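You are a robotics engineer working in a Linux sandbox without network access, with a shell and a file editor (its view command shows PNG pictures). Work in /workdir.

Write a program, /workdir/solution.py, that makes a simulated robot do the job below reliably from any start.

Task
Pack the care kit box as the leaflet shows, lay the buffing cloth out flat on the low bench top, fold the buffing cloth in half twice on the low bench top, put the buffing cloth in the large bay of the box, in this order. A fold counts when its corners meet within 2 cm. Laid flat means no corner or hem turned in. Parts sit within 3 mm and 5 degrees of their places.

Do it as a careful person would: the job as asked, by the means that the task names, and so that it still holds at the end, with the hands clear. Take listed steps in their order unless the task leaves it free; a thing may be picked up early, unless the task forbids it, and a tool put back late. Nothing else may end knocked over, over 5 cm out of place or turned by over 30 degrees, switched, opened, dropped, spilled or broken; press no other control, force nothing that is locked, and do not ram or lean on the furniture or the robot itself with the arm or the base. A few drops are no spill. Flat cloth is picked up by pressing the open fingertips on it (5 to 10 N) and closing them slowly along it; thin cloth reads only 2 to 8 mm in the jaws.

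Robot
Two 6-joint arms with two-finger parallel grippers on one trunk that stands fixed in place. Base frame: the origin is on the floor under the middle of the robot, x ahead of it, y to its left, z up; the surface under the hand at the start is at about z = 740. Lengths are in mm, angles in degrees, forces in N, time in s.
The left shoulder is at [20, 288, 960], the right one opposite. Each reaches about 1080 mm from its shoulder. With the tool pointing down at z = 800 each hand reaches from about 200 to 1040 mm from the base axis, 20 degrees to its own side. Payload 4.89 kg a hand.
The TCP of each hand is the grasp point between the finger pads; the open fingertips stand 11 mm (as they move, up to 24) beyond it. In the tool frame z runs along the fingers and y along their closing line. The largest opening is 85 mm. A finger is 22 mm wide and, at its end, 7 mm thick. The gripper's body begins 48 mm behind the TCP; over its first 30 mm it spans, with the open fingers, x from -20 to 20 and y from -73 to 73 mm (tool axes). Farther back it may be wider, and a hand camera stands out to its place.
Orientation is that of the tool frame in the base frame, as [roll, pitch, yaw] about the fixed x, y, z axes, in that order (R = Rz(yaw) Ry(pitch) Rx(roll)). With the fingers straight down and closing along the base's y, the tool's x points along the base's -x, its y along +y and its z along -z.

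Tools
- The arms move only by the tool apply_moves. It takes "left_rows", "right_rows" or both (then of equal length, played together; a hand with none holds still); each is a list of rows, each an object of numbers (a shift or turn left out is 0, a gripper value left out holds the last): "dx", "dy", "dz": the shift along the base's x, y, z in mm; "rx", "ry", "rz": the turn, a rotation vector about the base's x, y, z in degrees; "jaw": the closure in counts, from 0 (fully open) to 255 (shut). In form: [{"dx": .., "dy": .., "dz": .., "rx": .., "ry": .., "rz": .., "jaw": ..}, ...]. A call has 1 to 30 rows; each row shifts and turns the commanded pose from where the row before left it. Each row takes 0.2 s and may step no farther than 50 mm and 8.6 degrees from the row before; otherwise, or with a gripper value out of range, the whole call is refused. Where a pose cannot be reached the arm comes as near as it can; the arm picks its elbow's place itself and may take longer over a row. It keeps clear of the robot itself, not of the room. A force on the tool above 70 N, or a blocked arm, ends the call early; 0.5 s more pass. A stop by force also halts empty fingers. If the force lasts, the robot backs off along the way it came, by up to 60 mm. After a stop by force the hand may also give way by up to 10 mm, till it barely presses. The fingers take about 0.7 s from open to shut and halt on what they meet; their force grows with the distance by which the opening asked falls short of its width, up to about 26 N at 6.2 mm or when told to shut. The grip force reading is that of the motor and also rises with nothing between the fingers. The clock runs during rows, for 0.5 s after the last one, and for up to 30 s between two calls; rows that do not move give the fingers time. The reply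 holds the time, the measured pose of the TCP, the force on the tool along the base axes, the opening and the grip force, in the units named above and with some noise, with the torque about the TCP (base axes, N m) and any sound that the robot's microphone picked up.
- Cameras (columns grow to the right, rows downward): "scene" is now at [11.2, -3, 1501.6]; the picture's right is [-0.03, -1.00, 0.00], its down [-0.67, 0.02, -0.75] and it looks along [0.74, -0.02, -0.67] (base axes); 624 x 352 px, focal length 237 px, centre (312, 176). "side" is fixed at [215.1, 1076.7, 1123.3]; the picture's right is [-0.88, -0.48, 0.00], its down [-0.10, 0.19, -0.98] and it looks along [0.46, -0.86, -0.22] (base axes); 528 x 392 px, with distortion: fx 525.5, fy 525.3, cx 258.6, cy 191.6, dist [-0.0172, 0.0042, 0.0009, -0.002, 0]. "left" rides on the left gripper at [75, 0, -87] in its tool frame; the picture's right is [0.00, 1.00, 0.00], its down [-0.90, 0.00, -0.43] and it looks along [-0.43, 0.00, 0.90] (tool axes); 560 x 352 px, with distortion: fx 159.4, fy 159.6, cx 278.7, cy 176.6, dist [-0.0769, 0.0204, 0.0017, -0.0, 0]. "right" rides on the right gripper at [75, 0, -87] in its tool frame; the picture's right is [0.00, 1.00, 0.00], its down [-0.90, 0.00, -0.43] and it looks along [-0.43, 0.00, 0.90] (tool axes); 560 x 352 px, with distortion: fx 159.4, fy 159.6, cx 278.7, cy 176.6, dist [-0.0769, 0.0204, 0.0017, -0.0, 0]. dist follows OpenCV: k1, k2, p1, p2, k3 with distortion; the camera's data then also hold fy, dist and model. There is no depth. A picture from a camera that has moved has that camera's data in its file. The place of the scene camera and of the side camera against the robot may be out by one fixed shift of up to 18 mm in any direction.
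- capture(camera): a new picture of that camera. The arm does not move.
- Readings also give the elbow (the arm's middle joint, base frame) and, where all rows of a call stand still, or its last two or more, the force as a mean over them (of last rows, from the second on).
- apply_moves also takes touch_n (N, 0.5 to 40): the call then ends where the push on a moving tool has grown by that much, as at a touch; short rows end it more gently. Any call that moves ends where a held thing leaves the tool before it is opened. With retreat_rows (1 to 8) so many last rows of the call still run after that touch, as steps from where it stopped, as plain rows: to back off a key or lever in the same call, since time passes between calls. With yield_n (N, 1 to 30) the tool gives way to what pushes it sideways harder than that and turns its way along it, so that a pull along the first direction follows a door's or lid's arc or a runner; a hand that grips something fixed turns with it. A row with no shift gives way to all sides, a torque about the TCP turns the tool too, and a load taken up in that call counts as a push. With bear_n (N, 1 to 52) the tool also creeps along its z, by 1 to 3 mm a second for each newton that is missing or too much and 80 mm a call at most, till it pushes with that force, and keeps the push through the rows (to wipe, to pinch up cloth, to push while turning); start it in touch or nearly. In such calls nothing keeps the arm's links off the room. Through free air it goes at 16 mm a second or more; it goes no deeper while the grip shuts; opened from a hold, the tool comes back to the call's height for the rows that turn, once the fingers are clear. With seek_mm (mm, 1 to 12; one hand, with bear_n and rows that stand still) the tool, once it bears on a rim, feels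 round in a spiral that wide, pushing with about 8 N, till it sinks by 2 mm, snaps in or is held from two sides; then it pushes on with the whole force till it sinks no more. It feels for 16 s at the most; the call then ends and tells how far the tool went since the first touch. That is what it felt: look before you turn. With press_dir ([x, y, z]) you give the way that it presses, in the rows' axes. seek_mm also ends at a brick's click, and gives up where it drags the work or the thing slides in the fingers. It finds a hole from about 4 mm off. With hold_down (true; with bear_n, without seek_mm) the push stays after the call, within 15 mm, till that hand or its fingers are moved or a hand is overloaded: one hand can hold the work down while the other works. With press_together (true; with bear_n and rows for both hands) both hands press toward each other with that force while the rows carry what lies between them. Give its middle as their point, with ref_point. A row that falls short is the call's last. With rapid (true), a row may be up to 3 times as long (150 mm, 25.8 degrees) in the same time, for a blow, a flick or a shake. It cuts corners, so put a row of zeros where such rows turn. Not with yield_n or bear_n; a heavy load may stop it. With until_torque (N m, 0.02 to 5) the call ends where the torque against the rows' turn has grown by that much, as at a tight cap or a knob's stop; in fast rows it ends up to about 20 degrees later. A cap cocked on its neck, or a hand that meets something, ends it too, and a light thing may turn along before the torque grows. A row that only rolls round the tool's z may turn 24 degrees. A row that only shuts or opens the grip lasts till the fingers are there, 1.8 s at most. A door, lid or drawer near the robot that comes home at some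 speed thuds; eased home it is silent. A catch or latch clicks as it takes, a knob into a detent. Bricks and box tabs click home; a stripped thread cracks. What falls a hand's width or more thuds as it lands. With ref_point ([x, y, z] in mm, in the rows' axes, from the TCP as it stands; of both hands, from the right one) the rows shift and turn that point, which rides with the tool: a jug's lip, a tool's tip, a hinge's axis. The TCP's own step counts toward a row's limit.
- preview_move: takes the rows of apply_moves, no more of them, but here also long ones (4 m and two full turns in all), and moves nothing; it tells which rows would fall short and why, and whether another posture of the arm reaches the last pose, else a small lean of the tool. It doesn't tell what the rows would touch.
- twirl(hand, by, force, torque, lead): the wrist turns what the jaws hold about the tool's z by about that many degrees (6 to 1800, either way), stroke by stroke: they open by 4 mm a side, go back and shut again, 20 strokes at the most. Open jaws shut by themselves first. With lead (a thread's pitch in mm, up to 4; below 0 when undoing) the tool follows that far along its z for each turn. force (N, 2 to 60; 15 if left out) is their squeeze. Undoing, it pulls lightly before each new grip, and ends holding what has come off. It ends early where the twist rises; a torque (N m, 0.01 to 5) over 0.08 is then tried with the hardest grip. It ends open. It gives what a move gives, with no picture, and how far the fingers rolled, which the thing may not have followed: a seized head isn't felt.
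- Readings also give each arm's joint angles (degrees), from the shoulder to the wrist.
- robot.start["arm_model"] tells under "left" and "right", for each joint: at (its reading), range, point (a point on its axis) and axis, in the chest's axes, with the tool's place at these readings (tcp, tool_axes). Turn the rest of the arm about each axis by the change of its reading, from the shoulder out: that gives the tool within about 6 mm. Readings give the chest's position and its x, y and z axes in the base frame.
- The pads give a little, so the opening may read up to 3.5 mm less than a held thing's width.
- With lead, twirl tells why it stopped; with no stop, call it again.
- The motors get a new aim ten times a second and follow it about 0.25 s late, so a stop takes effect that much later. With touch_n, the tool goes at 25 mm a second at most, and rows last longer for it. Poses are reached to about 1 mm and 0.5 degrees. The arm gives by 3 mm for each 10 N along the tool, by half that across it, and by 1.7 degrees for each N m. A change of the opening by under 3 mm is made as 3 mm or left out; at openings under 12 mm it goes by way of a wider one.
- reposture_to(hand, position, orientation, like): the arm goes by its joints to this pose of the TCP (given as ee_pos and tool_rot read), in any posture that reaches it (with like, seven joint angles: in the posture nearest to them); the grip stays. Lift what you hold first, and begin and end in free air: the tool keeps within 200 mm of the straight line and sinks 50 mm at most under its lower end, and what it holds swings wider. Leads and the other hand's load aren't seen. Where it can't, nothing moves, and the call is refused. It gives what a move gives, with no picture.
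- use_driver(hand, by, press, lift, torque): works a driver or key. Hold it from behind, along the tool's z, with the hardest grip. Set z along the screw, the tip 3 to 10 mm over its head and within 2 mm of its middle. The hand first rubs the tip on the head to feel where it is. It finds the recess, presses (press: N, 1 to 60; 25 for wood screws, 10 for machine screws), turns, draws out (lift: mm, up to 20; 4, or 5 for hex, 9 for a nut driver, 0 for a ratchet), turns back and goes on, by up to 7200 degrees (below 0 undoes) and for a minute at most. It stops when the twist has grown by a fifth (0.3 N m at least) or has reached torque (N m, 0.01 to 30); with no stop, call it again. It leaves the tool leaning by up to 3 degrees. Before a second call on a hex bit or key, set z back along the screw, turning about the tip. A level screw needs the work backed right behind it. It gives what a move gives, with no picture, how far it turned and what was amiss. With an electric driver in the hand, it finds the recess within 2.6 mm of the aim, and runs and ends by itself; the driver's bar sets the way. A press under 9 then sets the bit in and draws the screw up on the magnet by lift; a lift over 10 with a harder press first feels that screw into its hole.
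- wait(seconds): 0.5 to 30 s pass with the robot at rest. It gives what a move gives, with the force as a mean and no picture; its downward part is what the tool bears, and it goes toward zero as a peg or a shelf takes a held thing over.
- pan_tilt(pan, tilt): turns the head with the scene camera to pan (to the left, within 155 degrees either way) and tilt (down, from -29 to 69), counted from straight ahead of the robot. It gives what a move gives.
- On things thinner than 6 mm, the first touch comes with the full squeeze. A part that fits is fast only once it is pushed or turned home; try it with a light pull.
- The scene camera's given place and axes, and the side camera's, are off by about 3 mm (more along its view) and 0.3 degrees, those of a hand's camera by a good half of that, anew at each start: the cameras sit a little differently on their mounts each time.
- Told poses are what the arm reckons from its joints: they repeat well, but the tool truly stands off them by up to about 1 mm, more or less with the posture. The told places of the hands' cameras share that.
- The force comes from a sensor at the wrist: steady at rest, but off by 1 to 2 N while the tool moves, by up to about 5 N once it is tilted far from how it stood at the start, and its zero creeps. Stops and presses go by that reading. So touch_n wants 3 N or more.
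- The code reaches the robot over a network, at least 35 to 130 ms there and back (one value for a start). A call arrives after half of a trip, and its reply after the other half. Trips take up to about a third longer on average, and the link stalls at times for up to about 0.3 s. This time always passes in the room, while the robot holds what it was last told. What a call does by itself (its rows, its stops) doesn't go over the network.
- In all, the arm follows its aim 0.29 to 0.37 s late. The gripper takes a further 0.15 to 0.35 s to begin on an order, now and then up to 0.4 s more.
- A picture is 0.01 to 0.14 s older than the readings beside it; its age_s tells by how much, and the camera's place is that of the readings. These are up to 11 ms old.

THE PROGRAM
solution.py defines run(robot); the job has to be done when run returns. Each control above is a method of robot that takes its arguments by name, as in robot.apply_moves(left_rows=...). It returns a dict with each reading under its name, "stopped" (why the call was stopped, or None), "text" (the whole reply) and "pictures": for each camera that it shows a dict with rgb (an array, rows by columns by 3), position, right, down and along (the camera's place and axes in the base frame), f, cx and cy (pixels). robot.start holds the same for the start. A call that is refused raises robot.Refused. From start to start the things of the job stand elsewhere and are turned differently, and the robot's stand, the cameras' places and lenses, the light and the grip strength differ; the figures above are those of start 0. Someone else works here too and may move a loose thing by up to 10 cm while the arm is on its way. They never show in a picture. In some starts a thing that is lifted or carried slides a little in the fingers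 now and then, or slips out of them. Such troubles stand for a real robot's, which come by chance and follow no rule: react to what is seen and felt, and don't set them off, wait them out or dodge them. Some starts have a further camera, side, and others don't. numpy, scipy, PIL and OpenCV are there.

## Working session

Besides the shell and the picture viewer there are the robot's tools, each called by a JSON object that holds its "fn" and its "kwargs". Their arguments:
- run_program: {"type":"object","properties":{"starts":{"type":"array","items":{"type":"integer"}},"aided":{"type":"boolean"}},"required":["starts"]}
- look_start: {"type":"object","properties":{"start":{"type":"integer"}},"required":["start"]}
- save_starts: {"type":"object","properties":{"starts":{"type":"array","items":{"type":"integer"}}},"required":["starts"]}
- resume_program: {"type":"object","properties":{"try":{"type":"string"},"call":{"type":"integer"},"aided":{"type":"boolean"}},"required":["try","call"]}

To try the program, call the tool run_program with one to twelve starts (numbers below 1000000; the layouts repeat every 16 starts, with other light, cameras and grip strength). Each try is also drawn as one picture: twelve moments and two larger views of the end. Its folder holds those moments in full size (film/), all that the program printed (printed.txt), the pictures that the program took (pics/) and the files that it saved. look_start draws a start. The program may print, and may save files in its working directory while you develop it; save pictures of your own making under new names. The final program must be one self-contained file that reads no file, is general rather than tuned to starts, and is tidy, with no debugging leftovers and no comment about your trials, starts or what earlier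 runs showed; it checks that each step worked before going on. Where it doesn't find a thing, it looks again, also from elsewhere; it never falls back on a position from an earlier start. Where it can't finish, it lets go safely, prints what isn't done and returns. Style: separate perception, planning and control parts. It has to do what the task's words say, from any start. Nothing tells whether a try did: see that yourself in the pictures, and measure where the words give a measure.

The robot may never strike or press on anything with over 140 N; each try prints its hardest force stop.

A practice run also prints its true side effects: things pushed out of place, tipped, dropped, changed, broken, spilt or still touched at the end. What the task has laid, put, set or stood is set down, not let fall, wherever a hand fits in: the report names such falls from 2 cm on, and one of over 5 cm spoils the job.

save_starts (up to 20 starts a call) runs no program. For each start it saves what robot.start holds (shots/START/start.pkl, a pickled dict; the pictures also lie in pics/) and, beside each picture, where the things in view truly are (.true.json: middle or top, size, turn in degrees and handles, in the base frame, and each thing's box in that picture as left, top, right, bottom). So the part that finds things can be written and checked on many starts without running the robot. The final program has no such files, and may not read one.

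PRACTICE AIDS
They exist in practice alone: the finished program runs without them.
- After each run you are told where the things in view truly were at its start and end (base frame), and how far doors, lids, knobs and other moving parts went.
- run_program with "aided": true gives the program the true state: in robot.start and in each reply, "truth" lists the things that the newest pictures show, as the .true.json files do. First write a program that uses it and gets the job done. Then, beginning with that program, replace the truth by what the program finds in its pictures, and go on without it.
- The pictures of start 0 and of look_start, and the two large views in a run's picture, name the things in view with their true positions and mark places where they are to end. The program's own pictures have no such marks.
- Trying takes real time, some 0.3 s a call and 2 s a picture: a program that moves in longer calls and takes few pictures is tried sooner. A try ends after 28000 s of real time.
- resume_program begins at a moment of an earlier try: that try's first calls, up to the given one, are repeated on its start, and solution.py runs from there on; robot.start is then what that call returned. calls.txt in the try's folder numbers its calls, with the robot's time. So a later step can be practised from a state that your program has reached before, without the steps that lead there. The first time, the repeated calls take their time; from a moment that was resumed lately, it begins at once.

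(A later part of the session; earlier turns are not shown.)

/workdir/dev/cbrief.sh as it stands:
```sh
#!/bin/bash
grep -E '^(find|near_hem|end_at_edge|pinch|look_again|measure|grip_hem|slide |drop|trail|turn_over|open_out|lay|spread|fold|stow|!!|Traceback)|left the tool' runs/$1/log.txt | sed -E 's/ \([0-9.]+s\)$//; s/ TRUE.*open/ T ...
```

View /tmp/out.png

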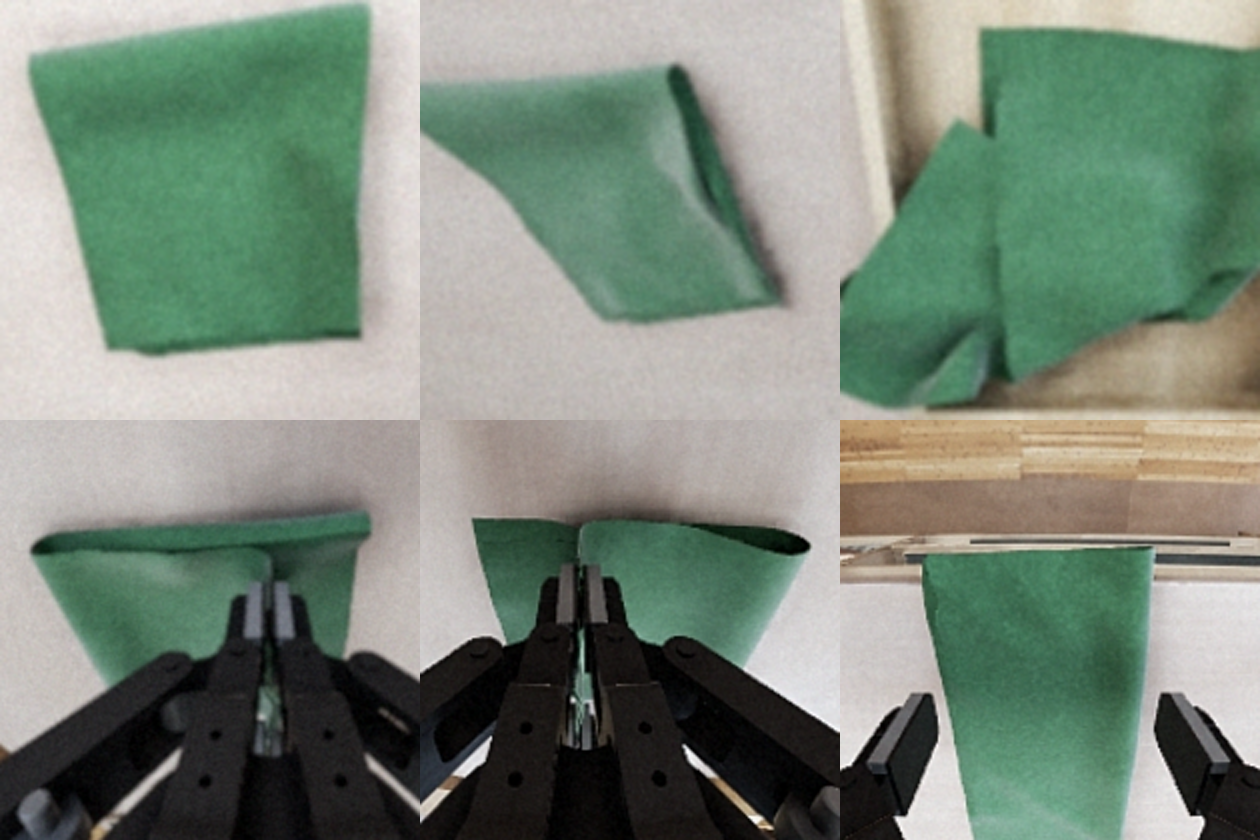

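```bash
cd /workdir; dev/cbrief.sh 039_start15 170; python3 dev/cshow.py out 6 039_start15; dev/cbrief.sh 039_start1 170 | head -30
```

```text
find open 0.27 uneven 129.8 [1026 -62] 70 f0.2 | [782 -145] -177 f1.4 | [826 -106] 106 f2.3 | [898 -210] -136 f2.5 T 0.28
near_hem None
pinch right [1026 -62] 70 f0.2 yaw -132 lean 30 o1.9/45 T 0.28
trail right yaw -292
pinch left [902 0] 34 f9.0 yaw -11 lean 10 o2.5/5 T 0.27
lay apart 324
open_out t=175
find open 0.52 uneven 76.6 [762 -98] -169 f0.5 | [975 99] 30 f1.1 | [934 118] 99 f1.2 | [953 -272] -84 f2.1 T 0.51
near_hem L [934 118] 99 f1.2 R [762 -98] -169 f0.5
pinch right [762 -98] -169 f0.5 yaw 11 lean 0 o1.6/45 T 0.47
trail right yaw 90
pinch left [894 -161] -45 f9.0 yaw -45 lean 20 o2.5/6 T 0.25
lay apart 227
open_out t=251
find open 0.40 uneven 123.5 [983 -216] -57 f0.8 | [974 14] 25 f1.0 | [939 24] 103 f1.9 | [715 -111] -165 f2.4 T 0.42
near_hem None
pinch right [939 24] 103 f1.9 yaw -122 lean 30 o4.0/11 T 0.40
trail right yaw 45
pinch left [869 -141] -37 f9.0 yaw -37 lean 10 o1.6/45 T 0.19
lay apart 199
open_out t=335
find open 0.28 uneven 102.3 [899 32] 125 f0.7 | [978 24] 47 f1.0 | [830 -33] 152 f3.0 | [963 -227] -72 f3.0 T 0.28
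near_hem None
pinch right [899 32] 125 f0.7 yaw 170 lean 10 o1.6/45 T 0.27
trail right yaw 315
pinch left [910 -36] 23 f0.7 yaw -22 lean 10 o2.5/7 T 0.37
lay apart 348
open_out t=428
find open 0.44 uneven 69.3 [757 -69] 177 f0.4 | [952 83] 49 f0.9 | [955 -268] -50 f2.2 T 0.44
near_hem L [952 83] 49 f0.9 R [757 -69] 177 f0.4
pinch right [757 -69] 177 f0.4 yaw -3 lean 0 o3.1/9 T 0.39
trail right yaw 90
pinch left [886 -88] 29 f0.9 yaw -16 lean 20 o2.5/45 T 0.18
lay apart 189
open_out t=504
!! spread FAILED the cloth is not laid out flat (None)
drop 
find open 0.43 uneven 67.5 [963 -182] -40 f0.9 | [914 46] 115 f1.6 | [730 -186] -155 f1.8 | [969 28] 31 f2.2 T 0.44
find open 0.22 uneven 104.1 [923 -154] 74 f0.4 | [687 -256] -161 f1.0 | [821 -304] -123 f1.2 | [954 -223] -11 f1.4 T 0.22
near_hem None
pinch right [923 -154] 74 f0.4 yaw -106 lean 0 o2.0/40 T 0.23
trail right yaw -270
pinch left [804 -45] -15 f9.0 yaw -15 lean 0 o1.6/40 T 0.31
lay apart 248
open_out t=164
find open 0.75 uneven 37.8 [732 105] 119 f0.2 | [655 -135] -152 f0.6 | [919 -230] -56 f1.5 T 0.74
near_hem L [732 105] 119 f0.2 R [655 -135] -152 f0.6
slide 
end_at_edge exp [590 71] 135 f0.2 seen [591 73] 135 f0.2 T 0.85
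end_at_edge exp [590 -181] -135 f0.6 seen [589 -182] -135 f0.6 T 0.85
grip_hem o2.4/40 o1.6/40
lay apart 222
turn_over t=220
find open 0.90 uneven 17.4 [926 -186] -46 f0.3 | [635 -188] -135 f0.5 | [635 67] 139 f0.6 | [936 75] 42 f1.1 T 0.89
near_hem L [635 67] 139 f0.6 R [635 -188] -135 f0.5
slide 
end_at_edge exp [590 72] 135 f0.6 seen [591 66] 135 f0.6 T 0.88
end_at_edge exp [590 -182] -135 f0.5 seen [589 -182] -135 f0.5 T 0.88
grip_hem o2.0/40 o1.6/40
lay apart 216
turn_over t=274
find open 0.91 uneven 16.3 [929 -180] -45 f0.1 | [932 75] 39 f0.3 | [632 81] 136 f0.3 | [635 -178] -133 f0.4 T 0.88
near_hem L [632 81] 136 f0.3 R [635 -178] -133 f0.4
slide 
end_at_edge exp [590 75] 135 f0.3 seen [592 77] 135 f0.3 T 0.89
end_at_edge exp [590 -185] -135 f0.4 seen [588 -184] -135 f0.4 T 0.89
grip_hem o2.0/39 o1.6/40
lay apart 227
```

View /tmp/out.png

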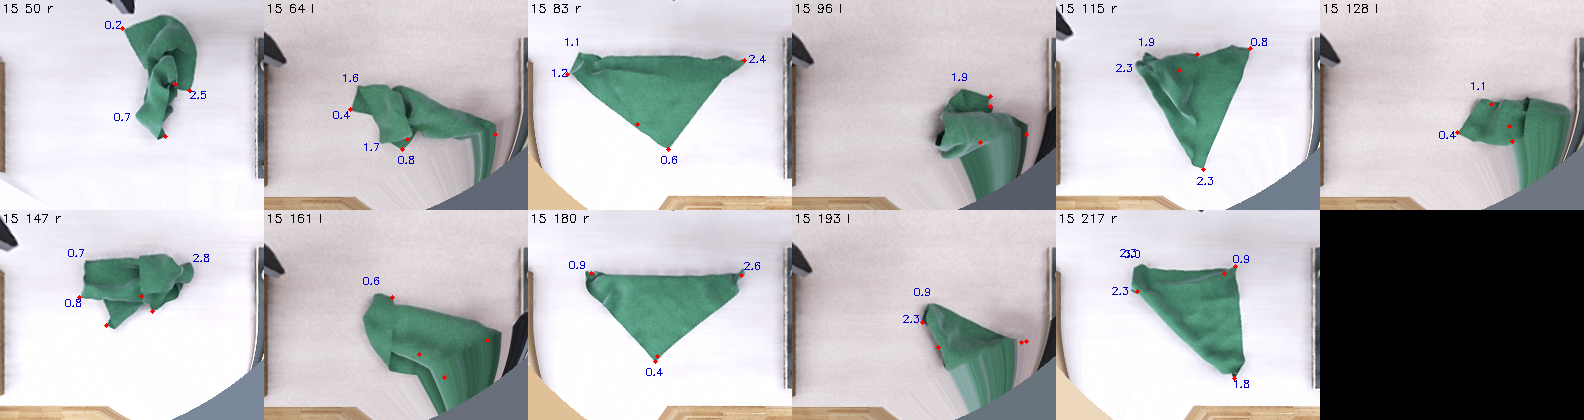

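```bash
cd /workdir; cat dev/c2.py | head -30; echo ------; cat dev/c3.py | head -30; ls -d runs/03[2-9]*; cat dev/sub.py
```

```text
def setup(robot):
    body, scene = Body(robot), Scene(); scene.front=610.
    eyes = Eyes(body, scene); return body, scene, eyes, ClothHands(body, eyes, scene)
def TC(robot,tag):
    robot.capture(camera='scene'); log('>>',tag,gaps(),tc()); return np.array(CTX['truth']['buffing cloth']['own_corners'],float)
def run(robot):
    body, scene, eyes, hands = setup(robot); eyes.park('left')
    c=TC(robot,'start'); top=lambda c:c[c[:,2].argmax()]
    R='right'; out=heading(-45)
    def pat(inset,force,hold=0):
        tool=tips_down(at_height(c.mean(axis=0)-inset*out,CLOTH_Z),45)
        body.move(R,tool.raised(40),jaw=0); body.touch(R,tool.raised(-6),force)
        if hold: body.wait(hold)
        TC(robot,'pressed'); body.move(R,tool.raised(60)); eyes.view(R); return TC(robot,'pat %s %s'%(inset,force))
    eyes.travel(R,tips_down((850,-150,860),45),jaw=0)
    c=pat(10,4); c=pat(10,18,3); c=pat(28,10,1)
    # skim outward
    m=at_height(c.mean(axis=0),CLOTH_Z)
    body.move(R,tips_down(m-50*out+30*Z,45),tips_down(m-50*out+9*Z,45),tips_down(m+15*out+5*Z,45),tips_down(m+15*out+60*Z,45),step=8); c=TC(robot,'skim')
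    # turn the corner over the edge
    start=level_pose((815.6,-93.2,744.5),2.7); goal=level_pose((610-21+72,-100,744.5),-90)
    hands.slide(start,goal,{R:(np.zeros(3),0.)},opening=85,force=5); c=TC(robot,'slid')
    y=c[:,1].mean()+14
    tip=hands.grip_hem({R:(y,-1)},opening=60,z=742)[R]; TC(robot,'gripped')
    body.set_jaw(R,50); body.move(R,body.pose(R).backed(45)); eyes.view(R); c=TC(robot,'squeezed')
    body.move(R,hem_tool((560,y,830),60,0,-1),tips_down((596,y,800),90),jaw=0)
    body.move(R,tips_down((596,y,715),90),step=10); TC(robot,'bent'); body.move(R,tips_down((570,y,715),90),tips_down((570,y,820),90)); eyes.view(R); TC(robot,'after bend')
------
def run(robot):
    body=Body(robot)
    def T(h,x,half,pitch,toe):
        t=hem_tool((x,-55+SIDES[h]*half,930),pitch,0,SIDES[h]); tip=t.to_world(fingertip(0)*Z)
        return Pose(tip,t.R@turn(-toe*Y)).backed(fingertip(0))
    for x,pitch,toes in ((600,20,(0,15,25)),(840,86,(25,15,0))):
        for toe in toes:
            body.follow({h:[T(h,x,130,pitch,toe)] for h in HANDS},jaw=45)
            body.follow({h:[T(h,x,45,pitch,toe)] for h in HANDS},step=10)
            a,b=(body.pose(h).to_world(fingertip(0)*Z) for h in HANDS)
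            log('>>',pitch,toe,rr(a),rr(b),'apart %.0f'%norm(a-b),body.reading['text'][-260:].replace('\n',' ') if 'meet' in body.reading['text'] and toe==0 else '')
    for yaw in (0,):
        for toe in (0,20):
            P=lambda h,half:tips_down((660,-55+SIDES[h]*half,930),yaw,-SIDES[h]*toe*Y)
            body.follow({h:[P(h,130)] for h in HANDS},jaw=0); body.follow({h:[P(h,45)] for h in HANDS},step=10)
            a,b=(body.pose(h).to_world(fingertip(0)*Z) for h in HANDS); log('>> down',yaw,toe,rr(a),rr(b),'apart %.0f'%norm(a-b))
runs/032_start0
runs/032_start11
runs/032_start15
runs/032_start7
runs/033_start0
runs/034_start0
runs/035_start0
runs/035_start11
runs/035_start15
runs/035_start7
runs/036_start1
runs/036_start11
runs/036_start15
runs/036_start6
runs/037_start0
runs/038_start0
runs/039_start1
runs/039_start10
runs/039_start15
runs/039_start2
def sub(p,a,b):
    p='/workdir/dev/'+p; s=open(p).read(); assert s.count(a)==1,(p,a,s.count(a)); open(p,'w').write(s.replace(a,b))
def between(p,a,b,new):
    p='/workdir/dev/'+p; s=open(p).read(); i=s.index(a); j=s.index(b,i) if b else len(s); open(p,'w').write(s[:i]+new+s[j:])
```

```bash
cd /workdir; python3 dev/cshow.py out 7 039_start1:0:130 039_start2:0:130 039_start10:0:115 036_start6 036_start11 036_start15 2>&1 | tail -3; python3 -c "
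import cv2; print(cv2.imread('/tmp/out.png').shape)"
```

```text
(1260, 1848, 3)
```

View /tmp/out.png

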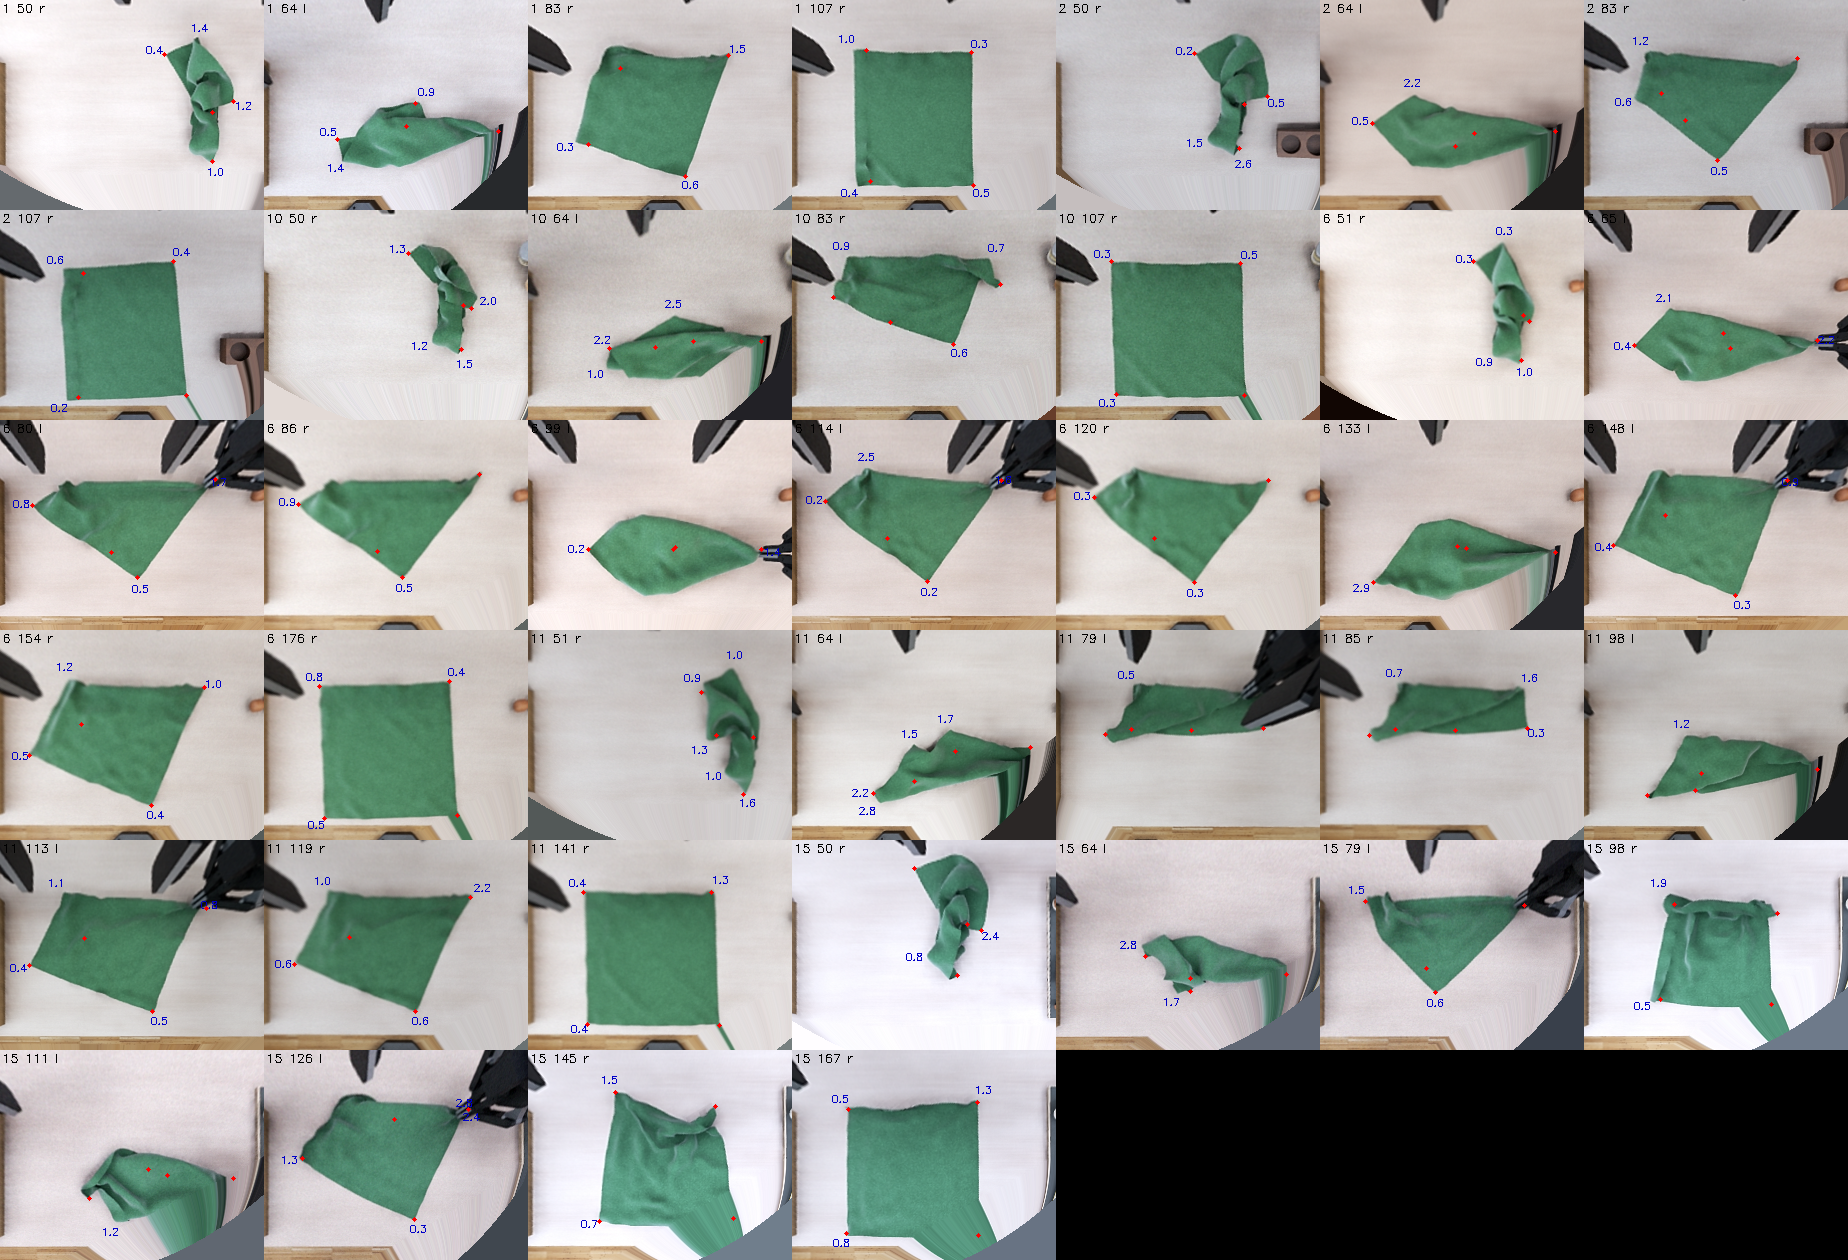

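```bash
cd /workdir; grep -h -B3 -A2 -E '^grip_hem.*o([4-9]|[1-9][0-9])\.' runs/03[2-9]*/log.txt | cut -c1-170; grep -c '^grip_hem' runs/03[2-9]*/log.txt | awk -F: '{s+=$2} END {print s}'; grep -h -E '^(measure|stow)' runs/03[4-9]*/log.txt | cut -c1-220
```

```text
   . 166 361.5 l[543.9 71.5 760.5] o45.9/0 F[0.5 -3.9 -7.2] r[543.8 -177.8 760.3] o45.9/0 F[0.0 -0.4 -0.1]  
   . 167 363.1 l[585.9 70.9 746.6] o45.9/0 F[-0.2 -3.6 -7.0] r[585.3 -177.8 746.5] o45.9/0 F[-0.4 -0.3 0.0]  
   . 168 365.1 l[585.8 71.0 746.7] o9.3/33 F[-0.1 -3.7 -7.1] r[585.5 -177.8 749.2] o1.5/32 F[0.6 -0.3 3.7]  
grip_hem o9.3/33 o1.5/32 (0.0s)
   . 169 367.0 l[619.1 71.2 813.2] o9.3/33 F[0.0 -3.3 -6.5] r[618.0 -178.7 810.2] o1.5/33 F[0.4 0.2 -0.6]  
   . 170 370.2 l[662.9 69.2 1068.8] o9.3/34 F[-0.2 -0.7 -1.8] r[663.1 -179.6 1068.8] o1.5/33 F[0.5 0.0 -0.6]  
--
   . 119 249.3 l[543.7 70.8 759.5] o46.0/0 F[1.1 -0.5 -1.8] r[544.9 -178.5 758.6] o45.6/0 F[-0.7 -1.8 0.2]  
   . 120 250.9 l[586.6 72.2 746.3] o46.0/0 F[1.3 -0.5 -2.3] r[586.4 -178.2 745.0] o45.6/0 F[-1.1 -2.3 -0.6]  
   . 121 252.8 l[587.0 72.3 748.4] o1.5/43 F[2.1 -0.4 1.2] r[586.8 -178.0 746.4] o8.0/43 F[-0.9 -1.9 1.2]  
grip_hem o1.5/43 o8.0/43 (0.0s)
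   . 122 257.6 l[829.7 72.2 793.5] o1.5/43 F[0.8 -0.4 -1.3] r[830.0 -179.1 795.4] o1.5/43 F[-0.7 -0.8 -0.4]  
   view 123 left [820 147 885]
--
   . 165 348.1 l[545.0 0.9 761.6] o50.5/0 F[1.1 -0.1 -1.8]  
   . 166 349.6 l[586.9 0.5 748.8] o50.5/0 F[1.3 -0.9 -1.8]  
   . 167 351.7 l[586.9 0.5 748.8] o10.3/43 F[1.2 -0.6 -1.6]  
grip_hem o10.3/43 (0.0s)
   . 168 358.1 l[800.3 188.0 961.7] o1.9/43 F[0.3 -0.4 -0.7]  
   . 169 363.4 l[800.5 369.2 782.7] o1.9/42 F[1.6 -0.9 0.9]  
37
measure [814.1 -46.2 744.5] yaw 1.36 tilt 0.0 size [143.7 293.7] GAPS [7 8 287 287 294 294] TRUE [888 103 741] [881 103 742] [894 -184 742] [890 -191 743] top 754 open 0.51 (0.2s)
measure [815.6 -93.2 744.5] yaw 2.74 tilt 0.0 size [144.7 145.4] GAPS [8 9 11 12 19 20] TRUE [891 -163 741] [892 -155 741] [888 -162 749] [885 -156 759] top 770 open 0.26 (0.4s)
stow t=318 GAPS [3 7 7 11 11 11] TRUE [741 223 747] [752 220 747] [742 218 752] [743 221 753] top 771 open 0.27 (0.5s)
measure [808.3 -48.0 744.5] yaw 1.34 tilt 0.0 size [142.7 287.4] GAPS [4 7 281 283 285 287] TRUE [879 93 742] [887 -188 747] [885 -192 741] [883 95 742] top 752 open 0.49 (0.2s)
measure [809.5 -90.9 744.5] yaw 3.80 tilt 0.0 size [143.6 144.4] GAPS [5 6 7 21 24 26] TRUE [885 -154 742] [887 -155 747] [873 -152 763] [886 -160 742] top 775 open 0.26 (0.4s)
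stow t=514 GAPS [7 8 10 11 14 14] TRUE [744 227 748] [742 222 752] [737 233 759] [737 230 748] top 770 open 0.27 (0.4s)
measure [804.4 -38.0 744.5] yaw 0.16 tilt 0.0 size [143.6 291.0] GAPS [8 9 287 292 293 298] TRUE [878 -188 748] [881 104 747] [877 110 744] [880 -183 741] top 753 open 0.52 (0.2s)
measure [811.3 -91.0 744.5] yaw 5.28 tilt 0.0 size [144.5 146.9] GAPS [3 4 5 8 10 12] TRUE [889 -154 743] [892 -156 742] [894 -154 742] [885 -157 749] top 755 open 0.26 (0.4s)
stow t=492 GAPS [2 4 6 8 8 9] TRUE [723 232 749] [721 232 748] [719 236 748] [722 237 755] top 761 open 0.26 (0.4s)
measure [810.6 -43.3 744.5] yaw 0.41 tilt 0.0 size [141.6 288.2] GAPS [8 16 281 284 286 289] TRUE [884 103 743] [886 -181 741] [883 -186 756] [877 100 743] top 758 open 0.49 (0.2s)
measure [745.5 -168.3 744.5] yaw 2.96 tilt 0.0 size [146.0 144.1] GAPS [9 10 14 19 20 21] TRUE [815 -240 742] [817 -232 760] [824 -236 741] [811 -232 742] top 765 open 0.25 (0.4s)
stow t=441 GAPS [11 11 16 18 21 22] TRUE [747 252 747] [730 249 761] [731 238 747] [738 246 747] top 776 open 0.24 (0.4s)
measure [857.4 -54.1 744.5] yaw 2.91 tilt 0.0 size [138.2 289.7] GAPS [5 13 282 286 290 294] TRUE [913 95 755] [936 -190 753] [938 -198 743] [915 91 754] top 762 open 0.47 (0.4s)
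measure [777.4 -172.1 744.5] yaw 1.92 tilt 0.0 size [158.5 146.6] GAPS [2 9 39 40 45 45] TRUE [860 -224 762] [822 -246 754] [823 -248 755] [854 -223 756] top 762 open 0.27 (0.4s)
stow t=525 GAPS [4 14 37 40 41 42] TRUE [798 222 756] [780 258 749] [776 258 751] [806 231 749] top 765 open 0.26 (0.4s)
measure [812.8 -48.7 744.5] yaw -0.18 tilt 0.0 size [141.8 289.4] GAPS [5 9 286 287 287 288] TRUE [885 -193 745] [887 -192 741] [888 95 741] [883 94 749] top 754 open 0.50 (0.2s)
measure [735.6 -175.0 744.5] yaw 0.80 tilt 0.0 size [143.9 145.1] GAPS [3 7 7 19 21 24] TRUE [812 -239 744] [799 -239 760] [812 -245 741] [809 -240 744] top 767 open 0.25 (0.4s)
stow t=521 GAPS [4 14 16 21 22 25] TRUE [734 238 749] [738 250 767] [723 249 747] [735 242 748] top 774 open 0.26 (0.4s)
measure [811.3 -46.7 744.5] yaw -1.94 tilt 0.0 size [142.2 291.0] GAPS [6 14 282 285 285 289] TRUE [895 94 741] [881 91 742] [876 -194 744] [880 -191 741] top 755 open 0.50 (0.2s)
measure [814.5 -49.9 744.5] yaw 5.23 tilt 0.0 size [143.9 146.2] GAPS [4 8 9 13 16 18] TRUE [894 -118 741] [895 -100 741] [891 -112 745] [887 -113 745] top 763 open 0.26 (0.3s)
stow t=369 GAPS [11 44 134 135 175 177] TRUE [723 251 747] [832 178 779] [868 165 800] [730 260 748] top 800 open 0.30 (0.3s)
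```

```bash
cd /workdir/dev; cat p44_pack.py p20_scene.py
```

```text
# ======================================================================================
# Control: packing the rigid parts
# ======================================================================================
TRIES = ((0, 0), (0, 0.7), (0, -0.7), (0.7, 0), (-0.7, 0), (0, 0), (1.5, 0), (-1.5, 0))     # offsets from a seat as seen
JIGGLE = ((1, 0), (0, 1), (-1, 0), (-1, 0), (0, -1), (0, -1), (1, 0), (1, 0), (0, 1), (-1, 0))


class Packer:
    """The left hand slides the box; the right one fetches the parts and fits them in."""

    def __init__(self, body, eyes, scene):
        self.body, self.eyes, self.scene = body, eyes, scene
        self.work_y = None
        self.held = None        # the pose of the carried part in the frame of the tool that holds it

    def slide_box(self, y):
        """Slides the box to this y near the front edge, its small bay toward the robot."""
        self.work_y, goal = y, box_goal(self.scene, y)
        for _ in range(5):
            self.eyes.find_box("left")
            if is_at_work(self.scene, y):
                return
            tools = plan_box_drag(self.body.arms["left"], self.scene, goal)
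            self.eyes.travel("left", way_in(tools[0], CLEAR_Z - 40)[0], jaw=36)
            self.body.move("left", tools[0].raised(25))
            if not self.body.touch("left", tools[0], 8) and 6 < self.body.set_jaw("left", 0) < 12:
                if not self.body.follow({"left": tools[1:]}, step=22):
                    self.scene.put_box(goal)
            self.body.set_jaw("left", 36)
            self.body.follow({"left": [self.body.pose("left").raised(70)]})
        raise Failed("the box could not be moved to its working place")

    def pack(self, part):
        may_fit, trouble = True, None
        for _ in range(10):
            try:
                views = self.eyes.locate(part)
                kind, pick = plan_move(self.body.arms["right"], self.scene, part, may_fit)
                self.take(part, pick, views)
                may_fit = True
                if kind == "hand over":
                    self.hand_over(part, pick.hold)
                    self.put_aside("left", part)
                    self.eyes.park("left")
                elif kind == "set":
                    self.set_down("right", part, pick.goal)
                elif not self.fit_in(part, pick.goal):
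                    raise Failed(f"the {part.name} would not go in")
                elif self.press_home(part):
                    self.scene.places[part] = self.scene.seat(part)
                    self.scene.packed.append(part)
                    return
                else:
                    may_fit = False
                    self.eyes.find_box("right")
            except Failed as failure:
                trouble = failure
                self.recover(part)
        raise Failed(f"the {part.name} is not in its place ({trouble})")

    def recover(self, part):
        """Empties the hands and makes sure of the box."""
        if self.held is not None and self.body.holds("right"):
            with contextlib.suppress(Failed):
                self.put_aside("right", part)
        for hand in HANDS:
            self.body.let_go(hand)
        self.held = None
        self.eyes.park("left")
        self.eyes.find_box("right")
        if not is_at_work(self.scene, self.work_y, 2.5):
            self.eyes.park("right")
            self.slide_box(self.work_y)
            self.eyes.park("left")

    def take(self, part, pick, views):
        """Grips a part, after a last look from over it."""
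        planned = self.scene.places[part]
        above, near, _ = way_in(pick.tool, CLEAR_Z)
        self.eyes.travel("right", above, jaw=pick.opening)
        self.body.move("right", near.raised(min(35, above.p[2] - near.p[2])))
        view = self.eyes.view("right")
        if any(self.scene.has_gone(p, [view]) for p in PARTS if p in self.scene.places and norm(self.scene.places[p].p - planned.p) < 120):
            raise Failed(f"the {part.name} or a neighbour has moved")
        pose = fit_edges(part, views + [view], planned, (2, 2, 2, 3, 3, 3), self.scene.solids(without=part)).pose
        tool = pose @ planned.inverse() @ pick.tool
        self.body.move("right", tool.backed(APPROACH))
        if self.body.touch("right", tool, 6) and norm(self.body.pose("right").p - tool.p) > 3:
            self.body.follow({"right": [tool.backed(APPROACH)]})
            raise Failed(f"the hand met something at the {part.name}")
        if not -3.6 < self.body.set_jaw("right", 0) - pick.hold.width < 2.5:
            raise Failed(f"the {part.name} is not in the fingers")
        held = self.body.pose("right").inverse() @ pose
        self.held = Pose(held.p + (pick.hold.tool.inverse().p - held.p) * Y, held.R)
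        del self.scene.places[part]

    def hanging(self, hand):
        return self.body.pose(hand) @ self.held

    def carry(self, hand, part, goal):
        """Carries the part, low over the things on the bench, till it hangs in this pose."""
        now, tool = self.body.aims[hand], goal @ self.held.inverse()
        tools = [now.toward(tool, share) for share in (0, 0.5, 1)]
        hang = max(t.p[2] - lowest_z(part, t.to_world(self.held.p), t.R @ self.held.R) for t in tools)
        height = self.scene.skyline(now.p, tool.p) + 15 + max(hang, 30)
        rise, over = (Pose(at_height(pose.p, max(height, pose.p[2])), pose.R) for pose in (now, tool))
        self.body.move(hand, now.raised(min(15, rise.p[2] - now.p[2])), step=15)
        self.body.move(hand, rise, over, tool, step=35)

    def check_hold(self, hand, part, view):
        """Notes how the part sits in the fingers, where it may have slid."""
        if not self.body.holds(hand):
            raise Failed(f"the {part.name} slipped from the fingers")
        tool = self.body.pose(hand)
        steady = fit_edges(part, [view], tool @ self.held, (1.5, 1.5, 0.15, 0.15, 0.15, 0.4), (), tool.R)
        slid = best_fit(part, [view], tool @ self.held, (4, 0.5, 5, 0.3, 6, 0.3), (), tool.R)
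        self.held = tool.inverse() @ (slid if slid.count > 1.3 * steady.count + 3 else steady).pose

    def set_down(self, hand, part, goal):
        self.carry(hand, part, goal.raised(25))
        self.check_hold(hand, part, self.eyes.view(hand))
        tool = goal @ self.held.inverse()
        self.body.move(hand, tool.raised(8))
        self.body.touch(hand, tool.raised(-8), 4)
        self.scene.places[part] = self.hanging(hand)
        self.release(hand)

    def put_aside(self, hand, part):
        hold = Hold(self.held.inverse(), self.body.opening(hand), 0)
        goal = placing(self.body.arms[hand], self.scene, part, hold, standing_spots(self.scene, part))
        if goal is None:
            raise Failed(f"there is no room for the {part.name}")
        self.set_down(hand, part, goal)

    def release(self, hand):
        self.held = None
        self.body.set_jaw(hand, self.body.opening(hand) + 11)
        self.body.move(hand, *way_in(self.body.pose(hand), CLEAR_Z)[1::-1])

    def hand_over(self, part, hold):
        """Passes a slab from the right hand to the left, which then holds it by its upper edge."""
        pose, taking = plan_handover(self.scene, part, hold)
        self.carry("right", part, pose)
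        self.check_hold("right", part, self.eyes.view("right"))
        tool = self.hanging("right") @ taking.tool
        self.eyes.travel("left", tool.backed(80), jaw=taking.width + 30)
        self.body.move("left", tool.backed(30))
        if self.body.touch("left", tool, 8) or not self.body.is_at("left", tool) or abs(self.body.set_jaw("left", 0) - taking.width) > 3.6:
            raise Failed(f"the left hand missed the {part.name}")
        self.body.set_jaw("right", hold.width + 20)
        self.body.move("right", self.body.pose("right").backed(70))
        self.eyes.park("right")
        self.held = taking.tool.inverse()
        if taking.tool.R[2, 2] > 0:
            self.held = self.held @ Pose(np.zeros(3), turn(180 * X))

    def sight(self, part):
        """From one picture: the pose of the part in the hand, and its seat."""
        view = self.eyes.view("right")
        self.check_hold("right", part, view)
        hanging = [(part, self.hanging("right"))]
        box = self.scene.places[BOX]
        if not (self.scene.refit_box([view], box, hanging) or self.scene.find_box([view], around(box.p, 130), hanging)):
            raise Failed("the box is out of sight")
        return self.hanging("right"), self.scene.seat(part)

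    def line_up(self, part, stance, height):
        """Brings the part in the hand to a pose (given against its seat), but this much higher, as nearly as the arm can."""
        for _ in range(4):
            hanging, seat = self.sight(part)
            wanted = (seat @ stance).raised(height)
            miss = np.abs(wanted.p - hanging.p)
            if miss[:2].max() < 0.6 and miss[2] < 1.5 and (part in WELLS or np.abs(turn_of(wanted.R @ hanging.R.T)).max() < 0.35):
                return
            tool = wanted @ self.held.inverse()
            if miss[:2].max() > 8:
                self.body.move("right", self.body.plumb("right", hanging.p[2] - wanted.p[2] - 20), tool.raised(20), step=20)
            self.body.move("right", tool, step=20)

    def fit_in(self, part, goal):
        """Lowers a part into its seat and lets go; tells whether it went in. If not, it is still in the hand."""
        depth = RACK.depth if part in WELLS else BOX.depth
        stance, gripped = self.scene.seat(part).inverse() @ goal, self.held
        self.carry("right", part, goal.raised(depth + 25))
        self.sight(part)
        for along, across in TRIES[:3] if part in WELLS else TRIES:
            if norm(turn_of(self.held.R @ gripped.R.T)) > 5:
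                return False
            self.line_up(part, stance.shifted(vec(along, across, 0)), depth + (8 if part in WELLS else 5))
            hover = self.body.pose("right").p[2]
            if self.lower(part, depth):
                self.scene.places[part] = self.scene.seat(part)
                self.release("right")
                return True
            self.body.move("right", self.body.plumb("right", self.body.pose("right").p[2] - hover), step=10)
        return False

    def lower(self, part, depth):
        """From just over the seat down to where the part is let go; tells whether it went in."""
        above = lambda: self.hanging("right").p[2] - self.scene.seat(part).p[2]
        descend = lambda height, force: self.body.touch("right", self.body.plumb("right", above() - height), force, step=4)
        if descend(depth - 8, 3):
            rim = above()
            self.body.send({"right": [{"dz": -1.2}] + [{"dx": dx, "dy": dy} for dx, dy in JIGGLE] + [{}]})
            if descend(rim - 8, 4) and part in WELLS and above() > rim - 3:
                self.body.send({"right": [{}, {}]}, bear_n=7, seek_mm=3, press_dir=[0, 0, -1])
            if above() > rim - 5 and above() > depth - 6:
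                return False
        tips = self.body.pose("right").to_world([(x, 0, fingertip(self.body.opening("right"))) for x in (-11, 11)])[:, 2].min()
        room = tips - (self.scene.seat(part).p[2] - part.height / 2 + depth) - 2
        lowest = -1.5 if part is DIVIDER else max(above() - room, -1.5)
        if above() > max(lowest, 0) + 1:
            descend(lowest, 6)
        return part in WELLS or above() < max(lowest, 0) + 8

    def press_home(self, part):
        """Presses a part down with the shut fingers; tells whether its top is as low as it should be, and it looks right."""
        seat = self.scene.seat(part)
        top = seat.to_world((RACK_BRIDGE if part is RACK else 0, 0, part.height / 2))
        tool = tool_down(top + fingertip(0) * Z, min((-90, 90), key=lambda yaw: abs(yaw - bearing(-self.body.pose("right").R[:, 0]))))
        self.eyes.travel("right", Pose(at_height(tool.p, CLEAR_Z + 15), tool.R), jaw=0)
        view = self.eyes.view("right")
        self.scene.refit_box([view], self.scene.places[BOX], [(part, seat)])
        if norm(self.scene.seat(part).p - seat.p) > 8 or colour_match(part, [view], self.scene.seat(part), self.scene.solids(without=part)) < 0:
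            return False
        tool = tool.shifted(self.scene.seat(part).p - seat.p)
        self.body.move("right", tool.raised(18))
        met = self.body.touch("right", tool.raised(-6), 7, step=4)
        height = self.body.pose("right").p[2] - tool.p[2]
        self.body.move("right", self.body.plumb("right", self.body.pose("right").p[2] - CLEAR_Z))
        return met and -4.5 < height < 2


# ======================================================================================
# Perception: what is known of the bench
# ======================================================================================
def level_pose(p, yaw):
    return Pose(np.asarray(p, float), turn(yaw * Z))


def on_bench(box):
    return level_pose(at_height(box.p, BENCH_Z + BOX.half[2]), bearing(box.R[:, 0]))


def tilt_of(pose):
    return angle_between(pose.R[:, 2], Z)


def plain_pose(shape, pose):
    """Of the poses in which a symmetrical part looks the same, the one that is most nearly upright."""
    R = pose.R
    if shape is DIVIDER and (R[2, 2] if abs(R[2, 2]) > 0.7 else R[2, 1]) < 0 or shape is CORK and R[2, 2] < 0:
        R = R @ turn(180 * X)
    if isinstance(shape, Turned):
        R = frame_from(R[:, 2], np.cross(Z, R[:, 2]) if tilt_of(Pose(pose.p, R)) % 175 > 5 else Y)
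    return Pose(pose.p, R)


def around(p, distance):
    return p[:2] - distance, p[:2] + distance


class Scene:
    """The last known places of the rigid things, the cloth's footprint and the bench's front edge."""

    def __init__(self):
        self.front = None
        self.places = {}
        self.packed = []
        self.cloth = np.zeros((0, 3))

    def solids(self, without=None):
        return [(shape, pose) for shape, pose in self.places.items() if shape not in (without, BOARD)]

    def seat(self, part):
        """Where a part belongs."""
        if part in WELLS:
            return self.places[RACK] @ Pose(vec(WELLS[part], 0, RACK.half[2] - RACK.depth + part.height / 2), np.eye(3))
        along = SLOTS_Y if part is DIVIDER else SMALL_BAY_Y
        return self.places[BOX] @ level_pose((0, along, BOX.half[2] - BOX.depth + part.height / 2), 0)

    def put_box(self, pose):
        """Notes the box's place; what is packed goes with it."""
        for part in self.packed:
            self.places[part] = pose @ self.places[BOX].inverse() @ self.places[part]
        self.places[BOX] = pose

    def refit_box(self, views, guess, others=()):
        """Fits the box near a guess; tells whether it is there."""
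        guess = on_bench(guess)
        inside = [(part, guess @ self.places[BOX].inverse() @ self.places[part]) for part in self.packed]
        fit = best_fit(BOX, views, guess, (4, 4, 0.15 if all(v.calibrated for v in views) else 2, 0.05, 0.05, 2), inside + list(others))
        if fit.support < 0.6 or fit.count < 40:
            return False
        self.put_box(fit.pose)
        return True

    def find_box(self, views, region, others=()):
        """Looks for the box within region; which way round it lies is taken from its last place."""
        rim = find_dark_rectangle(views, BOX.bay, BENCH_Z + BOX.height, region)
        if rim is None:
            return False
        last = bearing(self.places[BOX].R[:, 0]) if BOX in self.places else 0.0
        return self.refit_box(views, level_pose(rim.p, last + wrap(bearing(rim.R[:, 0]) - last, 180)), others)

    def orient_box(self, views):
        """Tells the empty box's ends apart by its slots."""
        ways = [self.places[BOX], self.places[BOX] @ level_pose((0, 0, 0), 180)]
        darkness = [slot_darkness(views, way) for way in ways]
        self.places[BOX] = ways[int(np.argmax(darkness))]
        return abs(darkness[0] - darkness[1]) > 0.08

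    def find_board(self, views, region):
        top = find_dark_rectangle(views, BOARD.size[:2] - 4, BENCH_Z + BOARD.height, region)
        if top is not None:
            self.places[BOARD] = level_pose(top.p - BOARD.half[2] * Z, 90 + wrap(bearing(top.R[:, 0]) - 90, 180))

    def refit_part(self, part, views, guesses):
        """Fits a part near the best of some guesses, either way round; tells whether it is there."""
        others, rated = self.solids(without=part), []
        for guess, R in itertools.product(guesses, [np.eye(3)] + {TIN: [turn(180 * X)], RACK: [turn(180 * Z)]}.get(part, [])):
            fit = best_fit(part, views, Pose(guess.p, guess.R @ R), (3, 3, 3, 6, 6, 6), others)
            match = colour_match(part, views, fit.pose, others)
            if match > 0.3 and fit.support > 0.45:
                rated.append((0.5 * match + 2 * fit.support, fit.pose))
        if rated:
            self.places[part] = plain_pose(part, max(rated, key=lambda pair: pair[0])[1])
        return bool(rated)

    def find_part(self, part, views, region):
        (x0, y0), high = region
        guesses = search(part, views, ((max(x0, self.front - 15), y0), high), self.solids(without=part))
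        if part in self.places:
            guesses.append(self.places[part])
        if region[1][1] > self.places[BOX].p[1] - BOX.half[0] and (part not in WELLS or RACK in self.packed):
            guesses.append(self.seat(part))
        return self.refit_part(part, views, guesses)

    def has_gone(self, part, views):
        """Whether the views show that a part is no longer at its last place."""
        return colour_match(part, views, self.places[part], self.solids(without=part), unseen=1.0) < -0.2

    def obstacles(self, middle, without=None, reach=220.0):
        """Points on all that stands near a place, and the room that a hand has to leave to each."""
        floor = bench_grid(around(middle, reach), 5).reshape(-1, 3)
        ground = [floor[floor[:, 0] > self.front - 3]]
        things = [self.cloth + height * Z for height in (3, 15, 30, 42)]
        for shape, pose in self.places.items():
            if shape is BOARD:
                ground.append(pose.to_world(BOARD.skin[BOARD.normals[:, 2] >= 0]))
                things += [pose.to_world(HOLDER.skin + holder) for holder in HOLDERS]
            elif shape is BOX:
                things.append(pose.to_world(BOX.skin[(BOX.hollow_distance(BOX.skin) > 0) & (BOX.normals[:, 2] >= 0)]))
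            elif shape is not without:
                things.append(pose.to_world(shape.skin))
        near = lambda points: points[(np.abs(points[:, :2] - middle[:2]) < reach).all(axis=1)]
        return near(np.concatenate(ground)), near(np.concatenate(things))

    def skyline(self, a, b, width=110.0):
        """The height of the tallest thing near the way from a to b."""
        _, things = self.obstacles((a + b) / 2, reach=norm(b - a) / 2 + width)
        way = (b - a)[:2]
        shares = np.clip((things[:, :2] - a[:2]) @ way / max(way @ way, 1.0), 0, 1)
        near = np.linalg.norm(things[:, :2] - a[:2] - shares[:, None] * way, axis=1) < width
        return float(things[near, 2].max(initial=BENCH_Z + BOARD.height))
```

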